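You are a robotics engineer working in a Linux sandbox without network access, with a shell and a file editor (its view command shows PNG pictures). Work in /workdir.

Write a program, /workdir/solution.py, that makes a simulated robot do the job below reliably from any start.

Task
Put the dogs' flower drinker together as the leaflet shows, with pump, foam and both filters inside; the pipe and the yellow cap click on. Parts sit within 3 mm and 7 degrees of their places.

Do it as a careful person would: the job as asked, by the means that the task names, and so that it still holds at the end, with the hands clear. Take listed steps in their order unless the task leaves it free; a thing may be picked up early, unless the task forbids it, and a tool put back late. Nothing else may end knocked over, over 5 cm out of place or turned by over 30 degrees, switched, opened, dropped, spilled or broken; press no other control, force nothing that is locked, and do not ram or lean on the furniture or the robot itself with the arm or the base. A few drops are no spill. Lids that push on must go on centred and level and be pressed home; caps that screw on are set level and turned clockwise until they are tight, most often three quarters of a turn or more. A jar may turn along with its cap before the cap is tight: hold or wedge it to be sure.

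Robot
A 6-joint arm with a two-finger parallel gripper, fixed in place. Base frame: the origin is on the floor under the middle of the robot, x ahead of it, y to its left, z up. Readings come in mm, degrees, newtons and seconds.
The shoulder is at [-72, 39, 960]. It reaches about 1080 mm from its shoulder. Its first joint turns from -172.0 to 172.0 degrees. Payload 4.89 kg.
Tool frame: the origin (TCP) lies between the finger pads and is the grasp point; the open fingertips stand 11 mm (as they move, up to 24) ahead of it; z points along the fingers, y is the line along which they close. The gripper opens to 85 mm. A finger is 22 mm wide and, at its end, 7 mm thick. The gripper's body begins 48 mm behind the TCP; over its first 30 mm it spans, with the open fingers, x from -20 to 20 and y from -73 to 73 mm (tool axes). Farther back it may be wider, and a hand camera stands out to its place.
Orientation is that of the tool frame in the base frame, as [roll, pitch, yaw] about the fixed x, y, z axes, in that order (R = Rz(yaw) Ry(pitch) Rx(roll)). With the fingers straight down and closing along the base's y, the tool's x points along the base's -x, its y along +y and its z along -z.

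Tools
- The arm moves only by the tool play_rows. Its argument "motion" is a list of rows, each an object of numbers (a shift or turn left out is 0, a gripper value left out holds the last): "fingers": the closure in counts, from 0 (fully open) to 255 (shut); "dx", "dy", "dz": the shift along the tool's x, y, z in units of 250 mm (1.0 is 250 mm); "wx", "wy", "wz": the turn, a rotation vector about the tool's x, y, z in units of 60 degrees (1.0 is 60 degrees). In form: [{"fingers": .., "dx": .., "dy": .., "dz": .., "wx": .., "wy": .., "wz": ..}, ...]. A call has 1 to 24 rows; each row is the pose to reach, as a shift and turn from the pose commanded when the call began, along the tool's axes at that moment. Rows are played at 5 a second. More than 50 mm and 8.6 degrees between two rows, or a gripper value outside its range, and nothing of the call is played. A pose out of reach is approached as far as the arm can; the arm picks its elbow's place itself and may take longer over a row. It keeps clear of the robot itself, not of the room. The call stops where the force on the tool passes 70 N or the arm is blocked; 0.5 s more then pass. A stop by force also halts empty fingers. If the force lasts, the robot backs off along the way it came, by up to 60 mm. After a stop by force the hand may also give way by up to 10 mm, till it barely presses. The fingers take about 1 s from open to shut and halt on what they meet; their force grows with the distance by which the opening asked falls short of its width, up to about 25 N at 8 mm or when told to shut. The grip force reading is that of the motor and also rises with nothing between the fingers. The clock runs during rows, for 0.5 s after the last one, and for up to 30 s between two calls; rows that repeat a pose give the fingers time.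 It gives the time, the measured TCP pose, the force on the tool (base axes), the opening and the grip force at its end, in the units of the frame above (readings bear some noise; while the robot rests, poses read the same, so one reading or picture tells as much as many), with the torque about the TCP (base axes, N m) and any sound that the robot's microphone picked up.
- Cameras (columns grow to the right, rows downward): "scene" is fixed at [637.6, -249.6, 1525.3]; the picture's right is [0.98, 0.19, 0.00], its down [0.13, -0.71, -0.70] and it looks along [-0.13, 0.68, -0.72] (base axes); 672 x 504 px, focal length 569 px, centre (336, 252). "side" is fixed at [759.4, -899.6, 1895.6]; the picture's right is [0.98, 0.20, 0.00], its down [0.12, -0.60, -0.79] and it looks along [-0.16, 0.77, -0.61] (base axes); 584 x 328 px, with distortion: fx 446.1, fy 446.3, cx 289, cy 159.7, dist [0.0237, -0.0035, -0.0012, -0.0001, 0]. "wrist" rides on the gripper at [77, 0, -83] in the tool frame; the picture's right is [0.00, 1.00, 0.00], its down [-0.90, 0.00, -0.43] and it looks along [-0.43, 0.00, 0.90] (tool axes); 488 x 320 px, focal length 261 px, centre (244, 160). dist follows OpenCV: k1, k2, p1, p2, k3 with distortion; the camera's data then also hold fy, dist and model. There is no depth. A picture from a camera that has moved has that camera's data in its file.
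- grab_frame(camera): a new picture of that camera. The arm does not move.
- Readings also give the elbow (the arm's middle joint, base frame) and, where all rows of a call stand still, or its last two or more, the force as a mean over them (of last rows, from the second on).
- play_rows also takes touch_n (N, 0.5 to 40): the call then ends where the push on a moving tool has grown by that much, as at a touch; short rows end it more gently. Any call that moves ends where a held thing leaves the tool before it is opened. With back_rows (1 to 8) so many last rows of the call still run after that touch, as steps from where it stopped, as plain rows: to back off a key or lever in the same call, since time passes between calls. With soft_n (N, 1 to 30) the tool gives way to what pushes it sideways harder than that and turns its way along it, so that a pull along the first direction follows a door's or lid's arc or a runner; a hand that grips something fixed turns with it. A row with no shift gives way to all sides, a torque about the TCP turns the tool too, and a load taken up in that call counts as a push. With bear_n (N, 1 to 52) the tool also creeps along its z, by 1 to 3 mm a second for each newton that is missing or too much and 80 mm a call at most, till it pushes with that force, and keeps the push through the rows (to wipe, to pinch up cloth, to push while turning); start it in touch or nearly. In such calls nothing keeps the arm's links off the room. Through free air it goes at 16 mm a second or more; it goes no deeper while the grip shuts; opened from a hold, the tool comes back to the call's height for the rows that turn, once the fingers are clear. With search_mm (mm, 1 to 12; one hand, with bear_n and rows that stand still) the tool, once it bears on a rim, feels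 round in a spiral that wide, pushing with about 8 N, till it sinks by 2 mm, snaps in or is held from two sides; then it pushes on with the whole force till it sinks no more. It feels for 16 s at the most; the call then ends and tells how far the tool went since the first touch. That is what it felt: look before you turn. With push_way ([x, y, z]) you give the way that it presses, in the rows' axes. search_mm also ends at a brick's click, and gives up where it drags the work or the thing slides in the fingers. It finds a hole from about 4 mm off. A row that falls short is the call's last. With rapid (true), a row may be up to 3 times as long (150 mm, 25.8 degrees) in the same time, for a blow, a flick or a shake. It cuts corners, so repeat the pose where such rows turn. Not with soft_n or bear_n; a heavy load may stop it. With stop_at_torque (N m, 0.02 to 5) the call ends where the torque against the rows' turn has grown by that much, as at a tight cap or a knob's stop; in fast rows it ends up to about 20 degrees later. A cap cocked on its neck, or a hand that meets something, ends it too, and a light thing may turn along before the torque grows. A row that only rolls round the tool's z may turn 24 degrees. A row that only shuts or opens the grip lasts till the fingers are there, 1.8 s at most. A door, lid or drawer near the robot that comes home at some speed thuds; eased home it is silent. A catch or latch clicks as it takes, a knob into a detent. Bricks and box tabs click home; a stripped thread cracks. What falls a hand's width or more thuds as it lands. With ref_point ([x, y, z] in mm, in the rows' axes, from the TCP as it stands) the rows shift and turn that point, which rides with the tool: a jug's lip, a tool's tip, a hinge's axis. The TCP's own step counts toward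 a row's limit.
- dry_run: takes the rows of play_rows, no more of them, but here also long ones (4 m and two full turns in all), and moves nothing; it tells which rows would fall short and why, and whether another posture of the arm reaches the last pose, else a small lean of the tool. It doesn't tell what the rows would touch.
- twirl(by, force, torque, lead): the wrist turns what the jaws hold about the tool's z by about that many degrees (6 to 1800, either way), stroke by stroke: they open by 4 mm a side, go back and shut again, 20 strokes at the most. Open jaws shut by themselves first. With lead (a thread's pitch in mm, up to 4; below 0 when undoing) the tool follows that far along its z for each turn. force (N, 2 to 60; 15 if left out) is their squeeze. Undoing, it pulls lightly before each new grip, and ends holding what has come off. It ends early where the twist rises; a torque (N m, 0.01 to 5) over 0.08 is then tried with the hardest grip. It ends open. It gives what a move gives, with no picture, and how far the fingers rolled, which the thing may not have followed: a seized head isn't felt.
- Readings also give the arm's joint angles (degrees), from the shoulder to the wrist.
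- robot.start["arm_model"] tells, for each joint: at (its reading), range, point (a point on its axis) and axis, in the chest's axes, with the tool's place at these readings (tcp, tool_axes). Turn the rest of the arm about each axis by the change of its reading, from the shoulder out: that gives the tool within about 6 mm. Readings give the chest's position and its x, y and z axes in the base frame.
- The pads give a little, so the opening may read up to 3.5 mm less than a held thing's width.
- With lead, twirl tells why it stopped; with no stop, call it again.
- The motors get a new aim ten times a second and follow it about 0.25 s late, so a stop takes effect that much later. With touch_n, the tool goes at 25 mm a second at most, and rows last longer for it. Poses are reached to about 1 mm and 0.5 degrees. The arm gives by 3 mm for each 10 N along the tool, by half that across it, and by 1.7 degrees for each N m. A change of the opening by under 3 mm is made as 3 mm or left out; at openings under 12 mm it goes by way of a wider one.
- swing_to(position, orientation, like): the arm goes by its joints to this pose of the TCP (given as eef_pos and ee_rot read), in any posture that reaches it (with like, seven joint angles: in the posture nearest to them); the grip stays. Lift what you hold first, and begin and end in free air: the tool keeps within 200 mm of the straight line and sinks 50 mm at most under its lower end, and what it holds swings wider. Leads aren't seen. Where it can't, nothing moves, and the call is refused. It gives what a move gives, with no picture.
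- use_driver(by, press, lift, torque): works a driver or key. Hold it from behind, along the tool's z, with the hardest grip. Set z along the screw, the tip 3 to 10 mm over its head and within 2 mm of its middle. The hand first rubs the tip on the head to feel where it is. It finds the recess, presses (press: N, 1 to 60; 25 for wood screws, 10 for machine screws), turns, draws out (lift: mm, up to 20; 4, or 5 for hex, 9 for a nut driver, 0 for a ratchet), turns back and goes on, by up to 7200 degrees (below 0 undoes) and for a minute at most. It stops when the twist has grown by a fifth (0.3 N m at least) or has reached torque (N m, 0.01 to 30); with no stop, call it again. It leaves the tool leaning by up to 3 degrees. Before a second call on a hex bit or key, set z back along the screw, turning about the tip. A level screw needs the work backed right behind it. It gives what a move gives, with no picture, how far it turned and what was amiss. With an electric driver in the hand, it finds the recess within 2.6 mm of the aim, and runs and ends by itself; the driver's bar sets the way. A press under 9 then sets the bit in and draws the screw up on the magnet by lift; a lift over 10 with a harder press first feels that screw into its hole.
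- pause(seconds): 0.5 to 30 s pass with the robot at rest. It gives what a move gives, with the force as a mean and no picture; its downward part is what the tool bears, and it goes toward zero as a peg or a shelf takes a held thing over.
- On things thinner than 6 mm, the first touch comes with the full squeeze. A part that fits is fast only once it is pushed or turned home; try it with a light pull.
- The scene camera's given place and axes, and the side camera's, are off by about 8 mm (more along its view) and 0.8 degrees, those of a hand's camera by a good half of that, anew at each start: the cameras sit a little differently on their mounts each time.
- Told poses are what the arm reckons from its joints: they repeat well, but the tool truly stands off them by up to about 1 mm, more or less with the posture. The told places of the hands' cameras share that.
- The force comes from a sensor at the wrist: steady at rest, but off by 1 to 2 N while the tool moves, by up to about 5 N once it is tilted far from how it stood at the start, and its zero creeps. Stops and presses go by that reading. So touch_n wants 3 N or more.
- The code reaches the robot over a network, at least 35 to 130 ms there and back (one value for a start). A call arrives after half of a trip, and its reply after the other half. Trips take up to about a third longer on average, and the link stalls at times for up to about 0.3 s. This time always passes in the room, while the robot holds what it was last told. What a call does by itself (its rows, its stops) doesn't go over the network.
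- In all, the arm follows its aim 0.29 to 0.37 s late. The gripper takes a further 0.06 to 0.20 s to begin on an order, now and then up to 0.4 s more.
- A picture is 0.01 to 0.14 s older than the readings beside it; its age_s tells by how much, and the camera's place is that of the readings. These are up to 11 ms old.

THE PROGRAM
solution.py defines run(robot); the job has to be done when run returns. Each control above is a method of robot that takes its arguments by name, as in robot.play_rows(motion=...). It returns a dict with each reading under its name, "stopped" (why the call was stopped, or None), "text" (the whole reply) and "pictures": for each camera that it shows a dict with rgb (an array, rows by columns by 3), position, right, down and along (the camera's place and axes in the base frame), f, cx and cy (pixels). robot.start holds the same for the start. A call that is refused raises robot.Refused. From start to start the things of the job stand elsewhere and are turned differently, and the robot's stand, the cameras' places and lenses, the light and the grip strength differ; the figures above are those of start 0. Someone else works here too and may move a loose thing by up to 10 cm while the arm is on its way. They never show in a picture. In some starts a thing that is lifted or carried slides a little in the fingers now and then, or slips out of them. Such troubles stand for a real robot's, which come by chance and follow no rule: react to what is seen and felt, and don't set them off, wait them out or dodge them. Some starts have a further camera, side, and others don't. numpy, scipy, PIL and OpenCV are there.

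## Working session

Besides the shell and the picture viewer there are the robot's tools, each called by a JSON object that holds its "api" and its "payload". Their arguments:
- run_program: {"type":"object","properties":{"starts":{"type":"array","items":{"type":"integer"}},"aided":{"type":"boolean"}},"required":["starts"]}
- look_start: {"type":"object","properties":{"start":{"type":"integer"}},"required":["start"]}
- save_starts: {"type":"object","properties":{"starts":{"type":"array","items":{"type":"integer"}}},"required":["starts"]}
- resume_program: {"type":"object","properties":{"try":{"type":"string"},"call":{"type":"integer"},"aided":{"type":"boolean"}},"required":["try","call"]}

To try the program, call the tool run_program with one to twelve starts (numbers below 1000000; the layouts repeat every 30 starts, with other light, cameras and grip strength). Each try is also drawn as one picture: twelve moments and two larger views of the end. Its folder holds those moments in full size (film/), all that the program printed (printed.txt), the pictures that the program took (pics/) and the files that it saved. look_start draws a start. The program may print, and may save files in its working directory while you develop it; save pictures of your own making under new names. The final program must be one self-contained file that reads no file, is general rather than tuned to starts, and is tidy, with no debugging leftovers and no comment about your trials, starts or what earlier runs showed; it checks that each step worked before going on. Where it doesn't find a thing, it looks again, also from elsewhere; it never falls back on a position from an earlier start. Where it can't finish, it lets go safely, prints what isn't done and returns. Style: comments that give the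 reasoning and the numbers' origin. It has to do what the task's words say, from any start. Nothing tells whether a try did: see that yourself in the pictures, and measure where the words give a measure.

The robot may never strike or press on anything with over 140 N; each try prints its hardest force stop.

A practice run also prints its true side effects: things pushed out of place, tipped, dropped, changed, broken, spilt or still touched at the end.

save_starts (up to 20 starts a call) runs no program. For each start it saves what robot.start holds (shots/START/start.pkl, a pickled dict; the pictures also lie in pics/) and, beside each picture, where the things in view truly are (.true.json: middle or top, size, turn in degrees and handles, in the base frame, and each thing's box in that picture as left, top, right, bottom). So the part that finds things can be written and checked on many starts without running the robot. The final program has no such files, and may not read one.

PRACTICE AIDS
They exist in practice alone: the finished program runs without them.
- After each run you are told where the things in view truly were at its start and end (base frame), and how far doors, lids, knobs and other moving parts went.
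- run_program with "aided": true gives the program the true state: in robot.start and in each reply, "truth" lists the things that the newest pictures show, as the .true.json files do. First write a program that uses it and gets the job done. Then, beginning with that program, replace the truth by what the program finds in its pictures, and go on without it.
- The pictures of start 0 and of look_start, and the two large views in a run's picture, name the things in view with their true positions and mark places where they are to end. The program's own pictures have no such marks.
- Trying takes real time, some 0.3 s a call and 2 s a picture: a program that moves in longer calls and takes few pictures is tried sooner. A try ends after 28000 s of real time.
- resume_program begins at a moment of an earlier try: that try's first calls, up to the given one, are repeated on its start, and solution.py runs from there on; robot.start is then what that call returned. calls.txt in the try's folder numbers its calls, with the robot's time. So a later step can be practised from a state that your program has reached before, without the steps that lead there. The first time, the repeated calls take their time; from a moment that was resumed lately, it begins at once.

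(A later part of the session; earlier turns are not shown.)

```bash
cd /workdir && cat src/70_fitter.py
```

```text
# ------------------------------------------------------------------------------------------------
# Taking and fitting parts
# ------------------------------------------------------------------------------------------------

class Grasp:
    """A way to hold a part: the tool's pose in the part's frame, with the fingertips' middle at `tips`."""

    def __init__(self, tips, heading, lean, width, cost=0.0, frame=np.eye(4), play=5.0):
        self.width, self.cost = width, cost
        self.gape = width + 2 * play        # the opening when the fingers come down or let go
        self.T = frame @ hand(tips, heading, lean) @ pose((0, 0, -tip_ahead(width)))


def pipe_grasps():
    """Given for the pipe as it lies, with x along it; `roll` goes round it, for one that leans or stands."""
    grasps = []
    for roll in range(0, 360, 20):
        frame, cost = pose(yaw=roll) @ pose(pitch=-90), abs(wrap(roll)) / 2
        # A hand that leans by 45 degrees over the lying pipe leans the other way when the pipe stands.
        # The pads' lowest corners, 11 mm off their middle, come 5.5 mm under the pipe's axis.
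        grasps += [Grasp((along, 0, 11 * np.sin(np.radians(lean)) - 5.5), 0, -lean, 14,
                         cost + abs(lean - 45) / 3 + abs(along - 48) / 3, frame)
                   for lean in (45, 37, 53) for along in (48, 40, 56)]
        # These only serve to move it: by the tube, or by the collar where a wall is close.
        holds = ((36, 5, 14, 10), (56, 4.5, 14, 15), (6, 7, 20.8, 15), (66, 4.5, 14, 25),
                 (6, 1.5, 20.8, 30), (-1, 1.5, 20.8, 35), (13, 1.5, 20.8, 35))
        grasps += [Grasp((along, 0, -depth), heading, lean, width, cost + more + abs(lean - 3), frame, 3.5)
                   for heading in (0, 180) for lean in (3, -15, 20, -35, 40) for along, depth, width, more in holds
                   if cost < 25]
        # Where it lies along a high wall, the collar can still be pinched end to end, over the tube.
        grasps += [Grasp((6, aside, 6.5), heading, lean, 12, 80 + abs(aside) + abs(lean), frame, 3.5)
                   for heading in (90, 270) for lean in (0, 10, -10) for aside in (0, 4, -4) if roll == 0]
    return grasps


def top_grasps(shape):
    """From above and as deep as can be, since a part may slide by some 5 mm. The hand leans, grips
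    higher or grips off the middle only where it is short of reach or room."""
    around, block_sides = range(0, 360, 15), (0, -9, 9)
    # Headings with their width and cost; heights of the fingertips over the part's underside; offsets.
    ways, lows, offsets = {
        PUMP: ([((0, 180), 36, 0), ((90, 270), 48, 30)], (12.5, 20), block_sides),
        FOAM: ([((0, 180), 36, 0), ((90, 270), 40, 30)], (12.5, 18), block_sides),
        FILTER: ([((0, 180), 50, 0), ((90, 270), 40, 20)], (4, 6, 8.5), block_sides),
        PAN: ([(around, 32, 0)], (22,), (0,)),
        DECK: ([(around, 44, 0)], (7,), (0,)),
        RING: ([(np.arange(22.5, 360, 45), 57, 0)], (2.5,), (0,)),
        CAP: ([(around, 23.2, 0)], (3,), (0,))}[shape]
    return [Grasp(aside * towards(heading) + (0, 0, low + 11 * abs(np.sin(np.radians(lean)))), heading, lean, width,
                  cost + 4 * (low - lows[0]) + 3 * abs(aside) + abs(lean) + 6 * (5 - play), play=play)
            for headings, width, cost in ways for heading in headings for low in lows for aside in offsets
            for lean in (0, 10, -10, 20, -20) for play in (5, 2.5)]


def turning_grasps(shape):
    """From all round a closing axis, for a part that has fallen over: at a slant, they turn it by a quarter."""
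    # Heading and width. The frame stands for the part; rolled, it gives a grip on its top and underside.
    upright = pose(shape.middle)
    rolled = pose(shape.middle - (10 * (shape is PUMP), 0, 0), roll=90)     # beside the pump's outlet
    axes = {PUMP: [(0, 36, upright), (90, 48, upright), (0, 30, rolled)],
            FOAM: [(0, 36, upright), (90, 40, upright), (0, 30, rolled)],
            FILTER: [(0, 50, upright), (90, 40, upright), (0, 14, rolled)],
            RING: [(22.5, 57, upright)], CAP: [(0, 23.2, upright)]}
    return [Grasp(apply(hand((0, 0, 0), heading + back, lean), (0, 0, deep)), heading + back, lean, width,
                  40 + abs(wrap(lean, 90)) / 9 + 2 * (9 - deep) + 6 * (5 - play), frame, play)
            for heading, width, frame in axes.get(shape, ()) for back in (0, 180) for deep in (9, 4, 1, -3, -8)
            for lean in (-135, -125, -90, -55, -45, -35, 0, 35, 45, 55, 90, 125, 135, 180) for play in (5, 2.5)
            if lean or frame is rolled]


class Hold:
    """A part in the fingers."""

    def __init__(self, part, grasp, T):
        self.part, self.grasp = part, grasp
        self.T = T              # its pose in the tool frame
        self.origin = part.T    # where it was taken from

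    @property
    def points(self):
        return apply(self.T, self.part.shape.points[::2])


# How a part may shift between the pads, in the tool's axes; a round one may also roll.
SLID = np.array([6, 1, 6, 1, 8, 1])
ROLLED = np.array([6, 1, 6, 1, 8, 5])
SLID_ACROSS = np.array([6, 1, 1, 1, 8, 1])      # the pipe's shaded flanks would make it seem farther off
UNMOVED = np.array([1, 1, 0.5, 0.3, 0.3, 0.3])
# From how high over its seat a part may be let go. A filter ends flush, so the fingers cannot follow it down.
FALL = {FILTER: 12, RING: 4, CAP: 4}
# The pump's outlet is 10 mm high and its chamfer catches the pipe from 1.3 mm off. The camera tells the
# pipe's place to 5 mm along its view and to 2.5 mm across: this is a honeycomb of hops over that oval.
OUTLET = 10.0
HOPS = sorted(((1.5 * (i + j % 2 / 2), 1.3 * j, 0) for i in range(-4, 4) for j in range(-2, 3)),
              key=lambda hop: np.hypot(hop[0], 2 * hop[1]))[:23]


class Fitter:
    def __init__(self, arm, bench):
        self.arm, self.bench, self.hold = arm, bench, None
        self.grasps = {shape: pipe_grasps() if shape is PIPE else top_grasps(shape) + turning_grasps(shape)
                       for shape in (part.shape for part in bench.parts[1:])}

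    # ---- Planning ----

    def room(self, T, grasp, solids):
        """The room round the hand at a pose and on its way down. The body, sampled coarsely, wants 8 mm more."""
        fingers = np.vstack([finger_points(grasp.width), finger_points(grasp.gape)])
        filled = solids + placed_solids([slab(90, 65, 0, RIM, 16)], self.bench.basin)   # only fingers go into the basin
        return min(min(clearance(apply(at, fingers), solids, 5), clearance(apply(at, BODY), filled, 13) - 8)
                   for at in (T, backed_off(T, 15), backed_off(T, 45)))

    def awkward(self, T):
        """The camera is best on the robot's side of the hand; opposite, the last joint's range ends."""
        return (wrap(bearing(-T[:3, 0]) - self.arm.kinematics.azimuth(T[:3, 3])) / 60) ** 2

    def stop_for(self, T, grasp, solids, fall=0, lift=100):
        """How far over a pose, up to `fall`, the hand has to stop; None if it cannot work there and lift off."""
        if T[2, 2] > -0.45 or self.room(raised(T, fall), grasp, solids) < 0.2:
            return None
        if not all(self.arm.reaches(raised(T, rise), solids) for rise in (fall, lift)):
            return None
        return next(rise for rise in range(fall + 1) if self.room(raised(T, rise), grasp, solids) >= 0.2)

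    def options(self, part, lying):
        """The grasps that work on a part that lies so, the best first."""
        solids, things = self.bench.obstacles(part), self.bench.things(part)
        ends, tight = [lying] + [self.bench.basin @ part.seat] * (len(part.shape.likes) == 1), []
        for grasp in sorted(self.grasps[part.shape], key=lambda g: g.cost + sum(self.awkward(T @ g.T) for T in ends)):
            if self.stop_for(lying @ grasp.T, grasp, solids) is not None:
                if self.room(lying @ grasp.T, grasp, things) > 2:
                    yield grasp
                else:
                    tight.append(grasp)
        yield from tight

    def seat_for(self, part, grasp):
        """The handiest of the like poses in which a part may sit that suits a grasp, in the basin's frame."""
        basin, solids, fall = self.bench.basin, self.bench.obstacles(part), FALL.get(part.shape, 0)
        seats = [part.seat @ pose(yaw=yaw) for yaw in range(0, 360, part.shape.symmetry or 15)]
        seats.sort(key=lambda seat: self.awkward(basin @ seat @ grasp.T))
        return next((s for s in seats if self.stop_for(basin @ s @ grasp.T, grasp, solids, fall) is not None), None)

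    def direct(self, part, lying):
        """The best grasp that works both where the part lies and at its seat, or None."""
        return next((g for g in self.options(part, lying) if self.seat_for(part, g) is not None), None)

    def free_places(self, part, rest, grasp, near):
        """Poses in the trays where a part held so can be laid down clear of everything, the nearest first."""
        bench, shape = self.bench, part.shape
        others, solids = bench.things(part) + bench.rims, bench.obstacles(part)
        box = skin(*np.c_[shape.middle - shape.size / 2, shape.middle + shape.size / 2].ravel(), 10)
        spots = [apply(tray, (x, y, TRAY_FLOOR)) for tray in bench.trays
                 for x in range(-90, 91, 30) for y in range(-105, 106, 30)]
        for spot in sorted(spots, key=lambda spot: np.linalg.norm(spot - near)):
            for turn in (140, -140, 110, -110, 70, -70, 30, -30):
                T = pose(spot, self.arm.kinematics.azimuth(spot) + turn) @ rest
                footprint = apply(T, box) * (1, 1, 0) + (0, 0, spot[2] + 3)
                if (clearance(footprint, others) > min(22, 1000 / shape.reach)
                        and self.stop_for(T @ grasp.T, grasp, solids, 4) is not None):
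                    yield T

    def detour(self, part, lying, must_turn=False):
        """A grasp for a part that lies so and a free place for it, where it lies handier; or None."""
        shape = part.shape
        now = rest_number(shape, lying)
        for number, rest in enumerate(shape.rests[:now + (not must_turn)]):
            suited = (g for g in self.options(part, lying) if (rest @ g.T)[2, 2] < -0.45)
            for grasp in itertools.islice(suited, 6):
                for T in itertools.islice(self.free_places(part, rest, grasp, lying[:3, 3]), 30):
                    # Unless it is turned over now, there has to be a way on from the new place.
                    if 0 < number < now or self.direct(part, T) or self.detour(part, T, must_turn=True):
                        return grasp, T
        return None

    # ---- Handling ----

    def take(self, part, grasp, pictures):
        """Grips a part that the pictures show."""
        arm, bench, shape = self.arm, self.bench, part.shape
        hover = 45 + shape.size[2] * (shape is not PIPE)
        while clearance(apply(backed_off(part.T @ grasp.T, hover), finger_points(OPEN)), bench.obstacles()) < 20:
            hover += 10
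        arm.travel(backed_off(part.T @ grasp.T, hover), bench.obstacles(), opening=OPEN)
        bench.settle(part, pictures, bench.snap())
        goal = part.T @ grasp.T
        arm.move([backed_off(goal, hover - 8)] * 4, grasp.gape)
        touched = arm.lower(goal, 5)
        if touched and 1.5 < arm.T[2, 3] - goal[2, 3] < 6:      # a finger's back may rest on a tray's rim
            arm.grip(grasp.width + 3)
            touched = arm.lower(goal, 5, 2.5)
        if touched:
            if arm.T[2, 3] > goal[2, 3] + 1.5:
                grasp.cost += 12
                raise Failed(f"the fingers met something at the {shape.name}")
            arm.rise(0.6)
        arm.grip(grasp.width - 10)      # the full squeeze comes 8 mm under a thing's width
        debug("grip", part, None, arm.opening, hand_angles(goal), arm.T[:3, 3] - goal[:3, 3], grasp.cost)
        # On the springy foam the fingers may chatter, which would shake it out.
        steady = shape is not FOAM or arm.steady()
        if not (steady and arm.holds and -(10 if shape in (FOAM, PIPE) else 4) < arm.opening - grasp.width < 2.5):
            grasp.cost += 3 * steady
            arm.grip(grasp.gape)
            raise Failed(f"the fingers got no good hold of the {shape.name}")
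        self.hold = Hold(part, grasp, inverse(arm.T) @ part.T)
        part.T, part.clicked = None, False

    def carry(self, goal):
        """Lifts the held part, straight up at first, and takes it to a pose."""
        arm, hold = self.arm, self.hold
        if clearance(apply(arm.T, hold.points), self.bench.obstacles()) < 10:
            arm.rise(25)
        arm.travel(goal @ inverse(hold.T), self.bench.obstacles(), hold.points)
        self.assure_hold()

    def assure_hold(self):
        if not self.arm.holds:
            raise Failed(f"the {self.hold.part.shape.name} has slipped out")

    def inspect(self, picture):
        """Brings the held part's pose in the fingers up to date."""
        hold, tool = self.hold, self.arm.T
        shape, pads = hold.part.shape, tool @ pose((0, 0, 15))
        spread = {PAN: ROLLED, DECK: ROLLED, RING: ROLLED, PIPE: SLID_ACROSS}.get(shape, SLID)
        if shape is FOAM:
            shape = foam(self.arm.opening)
        # The part is close to the camera, so a small slide takes its edges far: start from many.
        turns = [(0, 0, yaw) for yaw in (-12, -6, 6, 12)] if spread is ROLLED else [(0, -7, 0), (0, 7, 0)]
        slides = [from_twist(np.r_[x, 0, z, turn])
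                  for x in (0, -3, 3) for z in (0, 3, 6) for turn in [(0, 0, 0)] + turns]
        before = inverse(pads) @ tool @ hold.T
        found = [fit(shape, pads @ before, [picture], spread, (), (4, 3, 2, 1.5), pads, T=pads @ slide @ before)
                 for slide in slides]
        firm = fit(shape, pads @ before, [picture], UNMOVED, (), (4, 3, 2, 1.5), pads)

        def credit(sighting):
            """One picture tells depth poorly, so a slide has to earn its belief; upward it is unlikely."""
            slide = to_twist(inverse(pads) @ sighting.T @ inverse(before))
            doubt = np.hypot(slide[0], slide[2]) / 30 + max(0, -slide[2]) / 30 + np.linalg.norm(slide[3:]) / 60
            return sighting.support + sighting.colour / 3 - doubt + 0.04 * (sighting is firm)

        best = max([firm, *found], key=credit)
        debug("held slid", hold.part, best, to_twist(inverse(pads) @ best.T @ inverse(before)), "firm %.2f" % firm.support)
        if best.support < 0.45 or best.colour < 0.5:
            raise Failed(f"the {shape.name} does not lie in the fingers as it should")
        hold.T = inverse(tool) @ best.T

    def release(self, height):
        self.arm.grip(self.hold.grasp.gape)
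        self.hold.part.trace, self.hold = self.arm.T[:3, 3], None
        self.arm.rise(height)

    def lay_down(self, place):
        arm, hold = self.arm, self.hold
        self.carry(raised(place, 25))
        arm.lower(raised(place @ inverse(hold.T), -4), 3)
        hold.part.T = place
        self.release(45)

    def feel_home(self, goal):
        """Lowers the held part to its goal. The fits have some 0.4 mm of play, so it may have to feel its way.

        Feeling drags the light basin along, so it is tried only twice at any one height."""
        arm, below, stuck_at, widths = self.arm, raised(goal, -7), np.inf, []
        while True:
            touched = arm.lower(below, 6)
            debug("down", self.hold.part, None, to_twist(inverse(goal) @ arm.T), arm.lift, arm.heard, bool(touched))
            self.assure_hold()
            if arm.T[2, 3] < goal[2, 3] + 3:
                return bool(touched) or "snap" in arm.heard
            if arm.T[2, 3] < stuck_at - 2:
                stuck_at, widths = arm.T[2, 3], [2, 3.5]
            if not widths:
                return False
            arm.press(9, 1, search_mm=widths.pop(0))
            below = raised(arm.aim, below[2, 3] - arm.aim[2, 3])

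    def hop_home(self, goal):
        """Lowers the pipe onto the pump's outlet. Dragged, it would tip in the fingers, so it hops until it sinks."""
        arm, axes = self.arm, pose(yaw=bearing(goal[:3, 2]))
        missed_at = goal[2, 3] + OUTLET
        for number, hop in enumerate(HOPS):
            over = shifted(goal, apply(axes, hop))
            if number:
                arm.move([raised(T, missed_at + 3 - T[2, 3]) for T in (arm.aim, over, over)])
            touched = arm.lower(raised(over, -7), 6, 2.5 if number else 5)
            debug("down", self.hold.part, None, to_twist(inverse(goal) @ arm.T), arm.lift, arm.heard, bool(touched))
            self.assure_hold()
            if arm.T[2, 3] < missed_at - 5:
                return bool(touched) or "snap" in arm.heard
            missed_at = arm.T[2, 3]
        return False

    def put(self, seat):
        """Carries the held part to its seat, sets it in and lets go."""
        arm, bench, hold = self.arm, self.bench, self.hold
        part, shape = hold.part, hold.part.shape
        hover = bench.summit() + 20 - (bench.basin @ seat)[2, 3]
        for _ in range(2):
            self.carry(raised(bench.basin @ seat, hover))
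            picture = bench.snap()
            self.inspect(picture)
            if not bench.follow([picture], placed_solids(shape.solids, arm.T @ hold.T)):
                break
            goal = bench.basin @ seat @ inverse(hold.T)
            fall = self.stop_for(goal, hold.grasp, bench.obstacles(), FALL.get(shape, 0) + 2, hover)
            if fall is None:
                raise Failed(f"the {shape.name} cannot be set in as it lies in the fingers")
            arm.move(arm.line(arm.aim, raised(goal, hover - 8)))
            arm.heard = ""
            if (self.hop_home if shape is PIPE else self.feel_home)(raised(goal, fall)):
                if part.clicks and "snap" not in arm.heard:
                    arm.lower(raised(arm.aim, -9), 20)
                    debug("push", part, None, to_twist(inverse(goal) @ arm.T), arm.lift, arm.heard)
                part.clicked = part.clicks and "snap" in arm.heard
                return self.release(hover)
        self.recover()
        bench.refind_drinker()      # it may have been moved
        raise Failed(f"the {shape.name} did not go home")

    def click(self, part):
        """Presses a part on from above with the shut fingers, where it slid in their grip before it clicked."""
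        arm, solids = self.arm, self.bench.obstacles()
        top = apply(part.T, (0, 0, part.shape.size[2]))
        heading = arm.kinematics.azimuth(top)
        goal = hand(top + (0, 0, tip_ahead(0)), heading)
        arm.travel(raised(goal, 25), solids, opening=0)
        arm.heard = ""
        arm.lower(raised(goal, -6), 5)
        for force in (22, 33):      # push fits take up to 30 N
            if "snap" not in arm.heard and arm.T[2, 3] > goal[2, 3] - 5:
                arm.press(force, 2)
                debug("click", part, None, to_twist(inverse(goal) @ arm.T), arm.lift, arm.heard)
        part.clicked = "snap" in arm.heard
        arm.rise(30)

    def straighten(self, part, pictures):
        """Turns a part that sits on the pipe into line, where it is."""
        grasp = next(self.options(part, part.T), None)
        if grasp is None:
            raise Failed(f"the {part.shape.name} cannot be reached")
        self.take(part, grasp, pictures)
        arm, hold = self.arm, self.hold
        turn = bearing((inverse(hold.origin) @ aligned(part.shape, self.bench.basin, hold.origin))[:3, 0])
        arm.play(arm.line(arm.aim, hold.origin @ pose(yaw=turn) @ inverse(hold.T)))
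        self.release(45)

    def drag(self, part):
        """Draws a part that no grasp fits out into the open, with the shut fingers on its top."""
        arm, solids, points = self.arm, self.bench.obstacles(part), apply(part.T, part.shape.points)
        top = np.r_[apply(part.T, part.shape.middle)[:2], points[:, 2].max()]
        pokes = [Grasp(top, heading, lean, 0, abs(lean), play=0)
                 for heading in range(0, 360, 15) for lean in (0, 10, -10, 20, -20)]
        pokes.sort(key=lambda poke: poke.cost + self.awkward(poke.T))
        ways = [length * self.bench.basin[:3, :3] @ towards(a) for length in (25, 15) for a in range(0, 360, 30)]
        # The outline is lifted for these tests, so that the floor does not count as a wall.
        ways = (way for way in sorted(ways, key=lambda way: -clearance(points + way + (0, 0, 25), solids))
                if clearance(points + way + (0, 0, 3), solids) > 0 and any(self.options(part, shifted(part.T, way))))
        for way, poke in ((way, poke) for way in ways for poke in pokes):
            if all(self.stop_for(T, poke, solids) is not None for T in (poke.T, shifted(poke.T, way))):
                debug("drag", part, None, way, hand_angles(poke.T))
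                arm.travel(backed_off(poke.T, 25), self.bench.obstacles(), opening=0)
                arm.lower(backed_off(poke.T, -12), 3, 2.5)
                pressed = raised(arm.aim, -1.5)     # the arm's give makes that some 4 N
                arm.play([pressed] + arm.line(pressed, shifted(pressed, way), 4), touch_n=15)
                part.T = shifted(part.T, way)
                return arm.rise(30)
        raise Failed(f"no grasp works where the {part.shape.name} lies")

    def shift(self, part, pictures):
        """Lays a part handier. Where loose neighbours hem it in, the nearest that can be taken makes way."""
        plan = self.detour(part, part.T)
        if plan is None:
            distance = {other: clearance(apply(part.T, part.shape.points), self.bench.solids([other]), 60)
                        for other in self.bench.others(part)}
            near = itertools.takewhile(lambda p: distance[p] < 60 and not p.fitted, sorted(distance, key=distance.get))
            neighbour = next((other for other in near if self.detour(other, other.T)), None)
            if neighbour is None:
                return self.drag(part)
            part, pictures = neighbour, self.bench.locate(neighbour)
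            plan = self.detour(part, part.T)
        if plan:
            self.take(part, plan[0], pictures)
            self.lay_down(plan[1])

    def recover(self):
        """Leaves the hand empty and clear, whatever went wrong."""
        arm, bench, hold = self.arm, self.bench, self.hold
        if hold and arm.holds:
            hold.grasp.cost += 6        # so that other grasps get their turn
            shape, place = hold.part.shape, hold.origin
            if np.linalg.norm((place - bench.basin)[:2, 3]) < 110:      # not back into the drinker
                rest = shape.rests[rest_number(shape, place)]
                place = next(self.free_places(hold.part, rest, hold.grasp, place[:3, 3]), place)
            return self.lay_down(place)
        if hold:        # the arm stops as soon as a part falls
            self.release(0)
        if clearance(apply(arm.T, finger_points(round(arm.opening))), bench.obstacles()) < 25:
            arm.rise(40)

    def attempt(self, part):
        """Brings a part one step nearer to being fitted."""
        bench, shape = self.bench, part.shape
        pictures = bench.locate(part)
        off, turned = bench.misfit(part)
        if turned and not off and shape in (DECK, RING):
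            self.straighten(part, pictures)
        elif off or turned:
            grasp = self.direct(part, part.T)
            if grasp is None:
                return self.shift(part, pictures)
            seat = self.seat_for(part, grasp)
            self.take(part, grasp, pictures)
            self.put(seat)
        seated = bench.check(part, bench.seat_views(part))
        if seated and part.clicks and not part.clicked:
            self.click(part)
            seated = part.clicked and bench.check(part, bench.seat_views(part))
        if not seated:
            raise Failed(f"the {shape.name} does not sit right")
        part.fitted = True

    def install(self, part):
        troubled = False
        for _ in range(12):
            try:
                if troubled:
                    self.recover()
                troubled = False
                self.attempt(part)
            except Missing:
                raise
            except Failed as failure:
                print(f"Trying again: {failure}.")
                troubled = True
            if part.fitted:
                return
        raise Failed(f"the {part.shape.name} could not be fitted")

    def review(self):
        """Deck and daisy turn freely on the pipe, so the work on top of them may have turned them."""
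        bench = self.bench
        for part in (p for p in bench.parts if p.shape in (DECK, RING)):
            for _ in range(4):
                pictures = bench.seat_views(part)
                part.fitted = bench.check(part, pictures)
                if part.fitted:
                    break
                off, turned = bench.misfit(part)
                if turned and not off:
                    self.straighten(part, pictures)
            else:
                raise Failed(f"the {part.shape.name} does not sit right any more")

    def let_go(self):
        """Sets down what is held and draws the hand back, as far as that can be done."""
        for _ in range(2):
            with contextlib.suppress(Failed):
                self.recover()


def run(robot):
    # In the leaflet's order, each with its seat: along the basin's length, and over the table.
    parts = [Part(BASIN), Part(FOAM, FOAM_X, FLOOR), Part(PUMP, PUMP_X, FLOOR), Part(PIPE, 0, 38), Part(PAN, 0, 54),
             Part(FILTER, -FILTER_X, POCKET_FLOOR), Part(FILTER, FILTER_X, POCKET_FLOOR), Part(DECK, 0, 74),
             Part(RING, 0, 96), Part(CAP, 0, 110)]
    arm = Arm(robot)
    bench = Bench(robot, arm, parts)
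    fitter = Fitter(arm, bench)
    try:
        bench.take_bearings()
        bench.survey()
        for part in parts[1:]:
            fitter.install(part)
        fitter.review()
        print("The drinker is put together.")
    except Failed as failure:
        fitter.let_go()
        print(f"Giving up: {failure}. Not fitted: {', '.join(p.shape.name for p in parts if not p.fitted)}.")
```

```bash
cd /workdir && cat src/60_bench.py
```

```text
# ------------------------------------------------------------------------------------------------
# The bench: what stands where, and how the robot finds that out
# ------------------------------------------------------------------------------------------------

POCKETED = (FOAM, PUMP, FILTER)     # all other parts are centred by the pipe
SURE, LIKELY = 0.7, 0.56            # merits: shadows and corners may reach the lower, and half hidden parts no more


class Part:
    def __init__(self, shape, x=0.0, z=0.0):
        self.shape, self.seat = shape, pose((x, 0, z))      # its place in the basin's frame
        self.fitted = shape is BASIN
        self.clicks, self.clicked = shape in (PIPE, CAP), False
        self.T = None           # where it lies before it is fitted, if that is known
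        self.trace = None       # where to look for it first


def normal(shape, T):
    """Of all the poses that look like T, the one nearest to one of the shape's rests."""
    poses = T @ shape.likes
    return poses[(poses[:, 2, :3] @ np.array(shape.rests)[:, 2, :3].T).max(1).argmax()]


def rest_number(shape, T):
    return int(np.argmax([T[2, :3] @ rest[2, :3] for rest in shape.rests]))


def levelled(shape, T, height):
    """The nearest pose in which a part rests on a level floor at that height."""
    rest = shape.rests[rest_number(shape, T)]
    turn = T[:3, :3] @ rest[:3, :3].T
    yaw = np.degrees(np.arctan2(turn[1, 0] - turn[0, 1], turn[0, 0] + turn[1, 1]))
    return pose((*apply(T, shape.middle)[:2], height), yaw) @ rest


def askew(shape):
    """Poses of a part that leans on something, close enough together for a fit to bridge."""
    if shape is PIPE:
        return [shape.grounded(pose(pitch=pitch)) for pitch in (30, 50, 72, 112, 132, 152)]
    return [shape.grounded(pose(pitch=pitch, roll=roll) @ rest) for rest in shape.rests
            for pitch, roll in ((20, 0), (-20, 0), (0, 20), (0, -20))]


class Bench:
    def __init__(self, robot, arm, parts):
        self.robot, self.arm, self.parts = robot, arm, parts
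        self.cameras = {name: Camera() for name in robot.start["pictures"]}
        self.table = 740.0      # a table's usual height, until it is measured
        self.basin = self.centre = None
        self.trays, self.rims, self.fixtures = [], [], []

    def place_of(self, part):
        return self.basin @ part.seat if part.fitted and self.basin is not None else part.T

    def others(self, part):
        """All parts but one, the basin among them, as far as their places are known."""
        return [other for other in self.parts if other is not part and self.place_of(other) is not None]

    def solids(self, parts):
        return [s for part in parts for s in placed_solids(part.shape.solids, self.place_of(part))]

    def things(self, but=None):
        return self.solids(self.others(but))

    def obstacles(self, but=None):
        return self.things(but) + self.rims + self.fixtures + [solid((0, 0, 1, self.table))]

    def floor(self, point):
        """The height of what lies under a point: the table, a tray's floor, or the drinker's lowest open floor."""
        depth = {BASIN: FLOOR, PAN: POCKET_FLOOR, DECK: DECK_TOP}[self.lid().shape]
        floors = [(T, TRAY.size[:2] / 2, TRAY_FLOOR) for T in self.trays] + [(self.basin, (82, 57), depth)]
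        under = [z for T, halves, z in floors if (abs(apply(inverse(T), point)[:2]) < halves).all()]
        return self.table + max(under, default=0)

    def summit(self):
        """The height of the drinker as far as it is built."""
        return self.table + max(p.seat[2, 3] + p.shape.size[2] for p in self.parts if p.fitted)

    def snap(self, name="wrist"):
        fingers = placed_solids(finger_solids(self.arm.opening), self.arm.T) if name == "wrist" else ()
        return Picture(self.robot.grab_frame(camera=name)["pictures"][name], self.cameras[name], fingers)

    def view(self, point, distance, turn=0.0, lean=-22.0):
        """A hand picture of a point, from the pose nearest to the wanted one that is in reach and free.

        The camera is tilted by 25 degrees, so it looks about straight down at the usual lean."""
        heading, solids = self.arm.kinematics.azimuth(point) + turn, self.obstacles()
        body = np.vstack([finger_points(OPEN), BODY])
        changes = itertools.product((0, 30, 60, 120), (0, -30, 30, -60, 60, -turn), (0, 8, -8, 16, -16, 26, 38, 50))
        for farther, aside, more in sorted(changes, key=lambda c: c[0] + abs(c[1]) / 2 + 2 * abs(c[2])):
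            T = hand((0, 0, 0), heading + aside, lean + more)
            T = shifted(T, point - apply(T, LENS + (distance + farther) * SIGHT))
            if clearance(apply(T, body), solids) > 25 and all(self.arm.reaches(raised(T, h), solids) for h in (0, 20)):
                self.arm.travel(T, solids, opening=OPEN)
                return self.snap()
        raise Failed("no view of that place is in reach")

    # ---- The basin ----

    def balance(self, picture):
        """Sets a camera's colours more exactly, by the table top round the basin."""
        ring = apply(self.basin, oblong(115, 90, 0, spacing=20)[:, :3])
        pixels = picture.project(ring[~hidden(ring, picture.place[:3, 3], self.things() + picture.fingers)])
        if picture.inside(pixels).sum() > 8:
            picture.balance(picture.soft[picture.index(pixels[picture.inside(pixels)])])

    def overviews(self):
        """Pictures of the whole table: by the fixed cameras, then by the hand from high up."""
        yield from (self.snap(name) for name in ("scene", "side") if name in self.cameras)
        kinematics = self.arm.kinematics
        for turn in (-40, -70, -10, 20):
            point = kinematics.points[0] + 650 * towards(kinematics.azimuth(kinematics.tool[:3, 3]) + turn)
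            yield self.view(np.r_[point[:2], self.table], 520, lean=-10)

    def find_basin(self):
        """The basin and the leaflet behind it, to about 25 mm."""
        for picture in self.overviews():
            eye, sight = picture.place[:3, 3], picture.place[:3, 2]
            middle = pose(eye + sight * (self.table - eye[2]) / sight[2])
            best = best_of(detect(picture, BASIN, middle, 650, spread=np.array([20, 20, 10, 1, 1, 10])))
            debug("basin", self.parts[0], best)
            if best.merit > 0.6:
                break
        else:
            raise Failed("the basin was not found")
        self.basin = pose(best.T[:3, 3], bearing(best.T[:3, 0]))
        if self.centre is not None:
            return
        self.centre = self.basin[:3, 3]
        azimuth = self.arm.kinematics.azimuth(self.centre)
        behind = pose(self.centre + 260 * towards(azimuth), azimuth)
        best = best_of(detect(picture, LEAFLET, behind, 250, spread=np.array([30, 30, 5, 1, 1, 10]), swing=45))
        debug("leaflet", None, best)
        # Unseen, it is given all the room behind the basin.
        for T in [best.T] if best.support > 0.6 else [behind @ pose((-60, aside, 0)) for aside in (-150, 150)]:
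            self.fixtures += placed_solids(LEAFLET.solids, T)

    def calibrate(self, first_turn):
        """The hand camera's true mount and the basin's true place, from views all round the basin."""
        camera, pictures, matches = self.cameras["wrist"], [], []
        camera.correction = np.eye(4)
        free, tilted = np.array([50, 50, 20, 0.01, 0.01, 20]), np.array([20, 20, 10, 1, 1, 10])
        for turn, lean, distance in ((first_turn, -15, 330), (90, -22, 210), (140, 0, 250), (0, 22, 210),
                                     (-90, -22, 210), (-140, 0, 250)):
            picture = self.view(apply(self.basin, BASIN.middle), distance, turn, lean)
            if pictures:
                best = best_of(detect(picture, BASIN, self.basin, 25, spread=tilted, swing=5, count=4))
            else:
                best = best_of(s for rise in (-16, 0, 16)
                               for s in detect(picture, BASIN, raised(self.basin, rise), 150, spread=tilted, count=4))
            debug("calibrate", self.parts[0], best)
            if best.merit < 0.55:
                raise Failed("the basin is not where it was")
            if not pictures:
                self.basin = pose(best.T[:3, 3], bearing(best.T[:3, 0]))
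                self.balance(picture)
            pictures.append(picture)
            matches.append(match(picture, BASIN, best.T, (), 1.5))
            for scale in (5, 0.5):
                self.basin = adjust(matches, self.basin, self.basin, free, pose(self.basin[:3, 3]), scale, camera)
        self.basin = fit(BASIN, self.basin, pictures, free, reaches=(1.5, 1.5, 1.5), camera=camera).T
        debug("calibrated", self.parts[0], Sighting(self.basin), [round(float(fit(BASIN, self.basin, [p], reaches=()).support), 2) for p in pictures], to_twist(camera.correction))
        if min(fit(BASIN, self.basin, [p], reaches=()).support for p in pictures) < 0.7:
            raise Failed("the views of the basin do not agree")
        self.table = self.basin[2, 3]

    def take_bearings(self):
        for number, turn in enumerate((0, 40, -40, 80, -80)):
            if number % 2 == 0:
                self.find_basin()
            try:
                return self.calibrate(turn)
            except Failed as failure:
                print(f"Looking again: {failure}.")
        raise Failed("the basin's place could not be measured")

    def lid(self):
        """The topmost of basin, pan and deck: its edges show where the drinker stands."""
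        return [p for p in self.parts if p.fitted and p.shape in (BASIN, PAN, DECK)][-1]

    def follow(self, pictures, covers=(), guess=None):
        """Brings the drinker's place up to date; False if the pictures show that it is not there."""
        lid = self.lid()
        place = self.place_of(lid) if guess is None else guess
        solids = [s for p in self.parts if p.fitted and p is not lid
                  for s in placed_solids(p.shape.solids, place @ inverse(lid.seat) @ p.seat)]
        sighting = track(lid.shape, place, pictures, solids + list(covers))
        debug("follow", lid, sighting, to_twist(inverse(self.place_of(lid)) @ sighting.T))
        if sighting.share > 0.3 and sighting.support > 0.55:
            # The deck turns freely on the pipe, so it tells the basin's turn only when all has been moved.
            stayed = lid.shape is DECK and gap(sighting.T, self.place_of(lid))[0] < 5
            self.basin = pose((*sighting.T[:2, 3], self.table), bearing((self.basin if stayed else sighting.T)[:3, 0]))
        # The less of it is in view, the more a patch of glare counts.
        return sighting.support > min(0.55, 2 * sighting.share) or sighting.share < 0.15

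    def refind_drinker(self):
        """Looks for the drinker from farther and farther away, after it has been moved."""
        lid = self.lid()
        for distance, turn in ((300, 0), (420, 0), (420, 90), (420, -90)):
            picture = self.view(self.place_of(lid)[:3, 3], distance, turn, -10)
            best = best_of(detect(picture, lid.shape, self.place_of(lid), 160))
            debug("refind", lid, best)
            if best.merit > 0.55 and self.follow([picture], guess=aligned(lid.shape, best.T, self.place_of(lid))):
                if self.follow([self.view(self.place_of(lid)[:3, 3], 230)]):
                    return
        raise Failed("the drinker was not found again")

    # ---- The loose parts ----

    def plausible(self, part, T, pictures):
        """No thing lies inside another or in the floor, and an upright pump shows its label."""
        shape, slack = part.shape, 3 if len(pictures) > 1 else 7     # one picture tells depth poorly
        edges, middle = apply(T, shape.edges[:, :3]), apply(T, [shape.middle])
        lowest = edges[edges[:, 2].argmin()]
        if lowest[2] < self.floor(lowest) - slack:
            return False
        bored = shape in (PAN, DECK, RING, CAP)     # the pipe goes through their middles
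        firm = self.solids(other for other in self.others(part) if other.fitted) + self.fixtures
        if clearance(edges if bored else np.vstack([edges, middle]), firm) < -4.5:
            return False
        # A loose neighbour may have been knocked aside, so only a deep overlap counts.
        for other in (other for other in self.others(part) if not other.fitted):
            if min(clearance(middle, self.solids([other])),
                   clearance(apply(other.T, [other.shape.middle]), placed_solids(shape.solids, T))) < -1.9:
                return False
        return shape is not PUMP or tilt(T) > 45 or label_contrast(pictures[0], T) > 1.45

    def stands_out(self, part, T, picture):
        """0 to 1: how far a part's colour ends at its outline, and is not just that of its twin."""
        shape = part.shape
        _, pixels, normals, _ = picture.edges_of(shape, T, self.things(part))
        if shape.colour in ("white", "steel") or len(pixels) < 10:      # too much else is grey
            return 1.0
        step = picture.inward(shape, T, pixels, normals)
        twins = self.solids(other for other in self.others(part) if other.shape.colour == shape.colour)
        outline = ~picture.covers(placed_solids(shape.solids, T), pixels - step)
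        inner, outer = pixels + 2 * step, (pixels - 2.5 * step)[outline]
        outer = outer[~picture.covers(twins + picture.fingers, outer)]
        # Shaded steel and white pass for black too, but are lighter than a black part beside them.
        lightest = np.percentile(picture.soft[picture.index(inner)][:, 1], 75)
        spilt = picture.shows(shape.pure_colour, outer) & (picture.soft[picture.index(outer)][:, 1] < 1.3 * lightest)
        return (1 - 0.8 * spilt.sum() / max(len(outer), 10)) * min(1.0, 2.5 * (1 - picture.covers(twins, inner).mean()))

    def sift(self, part, sightings, pictures):
        """The sightings of a part that can be true, the best first. In doubt it has not tumbled."""
        kept = [s for s in sightings if s.merit > 0.3 and self.plausible(part, s.T, pictures)]
        for sighting in kept:
            sighting.merit *= np.mean([self.stands_out(part, sighting.T, picture) for picture in pictures])
            if rest_number(part.shape, normal(part.shape, sighting.T)):
                sighting.merit *= 0.85 if part.shape is PUMP else 0.95
        return sorted(kept, key=lambda s: -s.merit)

    def spot(self, part, picture, place, radius, postures, spread=ROUGH, count=6):
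        """Sightings of a part in these postures, within `radius` of a place and at its height."""
        things = self.things(part)
        found = [s for posture in postures
                 for s in detect(picture, part.shape, shifted(posture, place), radius, things, spread, count=count)]
        return self.sift(part, found, [picture])

    def on_floor(self, point):
        return np.r_[point[:2], self.table + TRAY_FLOOR]

    def beside(self, side):
        """About the middle of the tray to the basin's left (1) or right (-1)."""
        azimuth = self.arm.kinematics.azimuth(self.centre)
        return self.on_floor(self.centre + 300 * towards(azimuth + 90 * side) - 40 * towards(azimuth))

    def survey(self):
        """Looks at the trays on both sides of the basin, and notes all parts that show."""
        views = [(self.view(self.beside(side), 430, -20 * side, -15), self.beside(side)) for side in (-1, 1)]
        for part in sorted(self.parts[1:], key=lambda p: -p.shape.size.prod()):
            best = best_of(s for view in views for s in self.spot(part, *view, 280, part.shape.rests[:1], count=8))
            if best.merit > 0.6:
                part.T = best.T
            debug("survey", part, best)
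        across = self.arm.kinematics.azimuth(self.centre) - 90
        for (picture, place), pegs in zip(views, ([], [PEG])):
            guess = pose((*place[:2], self.table), across)
            best = best_of(detect(picture, TRAY, guess, 180, self.things(), swing=45))
            if best.support < 0.7:
                best = best_of([best, *detect(self.view(place, 540, 0, -10), TRAY, guess, 220, self.things())])
            if best.support > 0.5:
                self.trays.append(best.T)
                self.rims += placed_solids(TRAY.solids[:4] + pegs, best.T)
                self.fixtures += placed_solids(TRAY.solids[4:], best.T)
            debug("tray", None, best)

    def close_view(self, shape, point, turn=0.0, lean=-22.0):
        return self.view(point, 170 + shape.reach / 2, turn, lean)

    def confirm(self, part, picture):
        """The sighting of a part close to where it is thought to lie."""
        found = detect(picture, part.shape, part.T, 10, self.things(part), LEANING, swing=12, count=3)
        return best_of(s for s in found if self.plausible(part, s.T, [picture]))

    def examine(self, part, rough, least=SURE):
        """Finds out how a part lies near a rough pose, from two sides. Returns the pictures, or None."""
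        shape, things = part.shape, self.things(part)
        middle = apply(rough, shape.middle)
        place = np.r_[middle[:2], max(self.floor(middle), apply(rough, shape.points)[:, 2].min())]
        above = self.close_view(shape, middle)
        guesses = self.spot(part, above, place, 45, shape.rests, LOOSE, 3)
        if best_of(guesses).merit < 0.9:
            guesses += self.spot(part, above, place, 45, askew(shape), LOOSE, 3)
        debug("examine above", part, best_of(guesses))
        if best_of(guesses).merit < 0.45:
            return None
        pictures = [above, self.close_view(shape, apply(best_of(guesses).T, shape.middle), 90, 5)]
        # The first picture leaves open how far down its line of sight the part lies.
        found = [fit(shape, raised(s.T, rise), pictures, LOOSE, things, (10, 6, 4, 2.5, 1.5))
                 for s in sorted(guesses, key=lambda s: -s.merit)[:12] for rise in (-14, 0, 14, 28)]
        best = best_of(self.sift(part, found, pictures))
        debug("examine", part, best)
        if best.merit < least:
            return None
        part.T = best.T
        return pictures

    def search(self, part, views, least):
        """Looks for a part round its trace, then all over the table, in each view (turn and distance)."""
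        shape, drinker = part.shape, self.basin[:3, 3]
        places = [self.beside(1), self.beside(-1), self.on_floor(drinker)]
        if part.trace is not None:
            places = [self.on_floor(part.trace)] + sorted(places, key=lambda p: np.linalg.norm(p - part.trace))
        tried = []
        for (turn, distance), place in itertools.product(views, places):
            picture = self.view(place, distance, turn, -10)
            self.refresh_others(part, picture, place)
            found = self.spot(part, picture, place, 300, shape.rests[:1])
            if best_of(found).merit < 0.85:
                found += self.spot(part, picture, place, 300, shape.rests[1:] + askew(shape), LOOSE, 2)
            for height in (20, 50, 74, 102):    # it may lie in the drinker or on it
                if best_of(found).merit < 0.85 and self.table + height < self.summit():
                    level = drinker + (0, 0, height)
                    found += self.spot(part, picture, level, 110, shape.rests + askew(shape), LOOSE, 2)
            for _ in range(2):
                best = best_of(s for s in found if s.merit > 0.85
                               or all(np.linalg.norm(apply(s.T, shape.middle)[:2] - p) > 20 for p in tried))
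                debug("search", part, best)
                if best.merit < 0.45:
                    break
                pictures = self.examine(part, best.T, least)
                if pictures:
                    return pictures
                tried.append(apply(best.T, shape.middle)[:2])
                found.remove(best)
        return None

    def locate(self, part):
        """Finds a loose part and checks on its neighbours. Returns the close pictures that show it."""
        shape, pictures = part.shape, None
        if part.T is not None:
            part.trace = apply(part.T, shape.middle)
            pictures = [self.close_view(shape, part.trace)]
            best = self.confirm(part, pictures[0])
            debug("close", part, best)
            part.T = best.T if best.merit > 0.75 else None
            if part.T is None:
                best = best_of([best, *self.spot(part, pictures[0], self.on_floor(part.trace), 140, shape.rests[:1])])
                pictures = self.examine(part, best.T) if best.merit > 0.45 else None
        if not pictures:
            pictures = (self.search(part, ((0, 380), (70, 300)), SURE)
                        or self.search(part, ((0, 380), (-70, 450), (140, 380)), LIKELY))
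            if not pictures:
                raise Missing(f"the {shape.name} was not found")
            # If it fell, it may have moved the drinker.
            if not self.follow(pictures, placed_solids(shape.solids, part.T)):
                self.refind_drinker()
        part.T, part.trace = normal(shape, part.T), apply(part.T, shape.middle)
        self.refresh_others(part, pictures[0], part.trace)
        return pictures

    def refresh_others(self, part, picture, centre):
        for other in self.parts:
            if other is not part and not other.fitted:
                self.refresh(other, picture, centre)

    def refresh(self, part, picture, centre):
        """Brings a part's place up to date, as far as a picture taken for another part shows it."""
        if part.T is not None:
            seen = fit(part.shape, part.T, [picture], ROUGH, self.things(part), (5, 3, 2, 1.5))
            if seen.merit > 0.6:
                part.T = seen.T
            if seen.support > 0.5 or seen.share < 0.6:
                return
            part.trace = apply(part.T, part.shape.middle)
        best = best_of(self.spot(part, picture, self.on_floor(centre), 150, part.shape.rests[:1]))
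        debug("refresh", part, best)
        part.T = best.T if best.merit > 0.7 else None

    def settle(self, part, earlier, last):
        """Fixes a loose part's pose from close pictures; the last one has the say on where it lies."""
        shape, things = part.shape, self.things(part)
        free = fit(shape, part.T, [*earlier, last], LEANING, things, (4, 3, 2, 1.5))
        flat = levelled(shape, free.T, self.floor(free.T[:3, 3]))
        sighting, rested = (fit(shape, T, [last], LEVEL, things, (4, 3, 2, 1.5)) for T in (free.T, flat))
        if mismatch(shape, flat, free.T) < 2.5 + 0.04 * shape.reach and rested.support > sighting.support - 0.15:
            sighting = rested
        debug("settle", part, sighting, "free %.2f" % free.support, to_twist(inverse(flat) @ free.T), sighting is rested)
        if sighting.support < 0.5 or mismatch(shape, sighting.T, part.T) > 8:
            raise Failed(f"the {shape.name} has moved")
        part.T = aligned(shape, sighting.T, part.T)

    # ---- The fitted parts ----

    def misfit(self, part):
        """Whether a part lies off its seat, and whether it is turned against it."""
        shape, seat = part.shape, self.basin @ part.seat
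        off = to_twist(inverse(seat @ pose(shape.middle)) @ aligned(shape, part.T, seat) @ pose(shape.middle))
        # Parts must sit within 3 mm and 7 degrees, and a picture is good to 1 mm and 2 degrees. The
        # pipe centres pan and deck: if they seem to be aside, the whole drinker has shifted.
        aside, lean = (6, 1.5) if shape in (PAN, DECK) else (2.5, 5)
        high = 4.5 if part.clicks else 2.5      # the click takes the last 2 mm
        if part.clicked:                        # then it is either home or has come off again
            aside, high, lean = 8, 8, 20
        return np.hypot(*off[:2]) > aside or abs(off[2]) > high or np.hypot(*off[3:5]) > lean, abs(off[5]) > 4

    def seat_views(self, part):
        """Pictures of a part's seat: from where the hand is, from straight above and, of a pocket, from its side."""
        part.T = self.basin @ part.seat
        middle = apply(part.T, part.shape.middle)
        pictures = [self.snap(), self.view(middle, 200)]
        if part.shape in POCKETED:
            across = wrap(bearing(self.basin[:3, 1]) - self.arm.kinematics.azimuth(middle), 180)
            pictures.append(self.view(middle, 200, across, 5))
        return pictures

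    def check(self, part, pictures):
        """Whether the pictures show the part in its seat; if not, where they show it is noted."""
        shape = part.shape
        if shape not in (PAN, DECK):
            self.follow(pictures, placed_solids(shape.solids, self.basin @ part.seat))
        seat = self.basin @ part.seat
        things, reaches = self.things(part), (5, 3, 2, 1.5)
        sighting = fit(FLUSH_FILTER if shape is FILTER else shape, seat, pictures, LEANING, things, reaches)
        if shape in POCKETED:
            # With one edge caught on its pocket's rim, a part looks much the same from above.
            caught = [seat @ pose((0, 0, 4.5), 0, *slant) for slant in ((14, 0), (-14, 0), (0, 14), (0, -14))]
            rival = best_of(fit(shape, T, pictures, LOOSE, things, reaches) for T in caught)
            debug("rival", part, rival, to_twist(inverse(seat) @ aligned(shape, rival.T, seat)))
            sighting = rival if rival.support > sighting.support + 0.08 else sighting
        debug("seated", part, sighting, to_twist(inverse(seat) @ aligned(shape, sighting.T, seat)))
        part.T, part.trace = sighting.T, seat[:3, 3]
        return sighting.merit > 0.55 and not any(self.misfit(part))
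```

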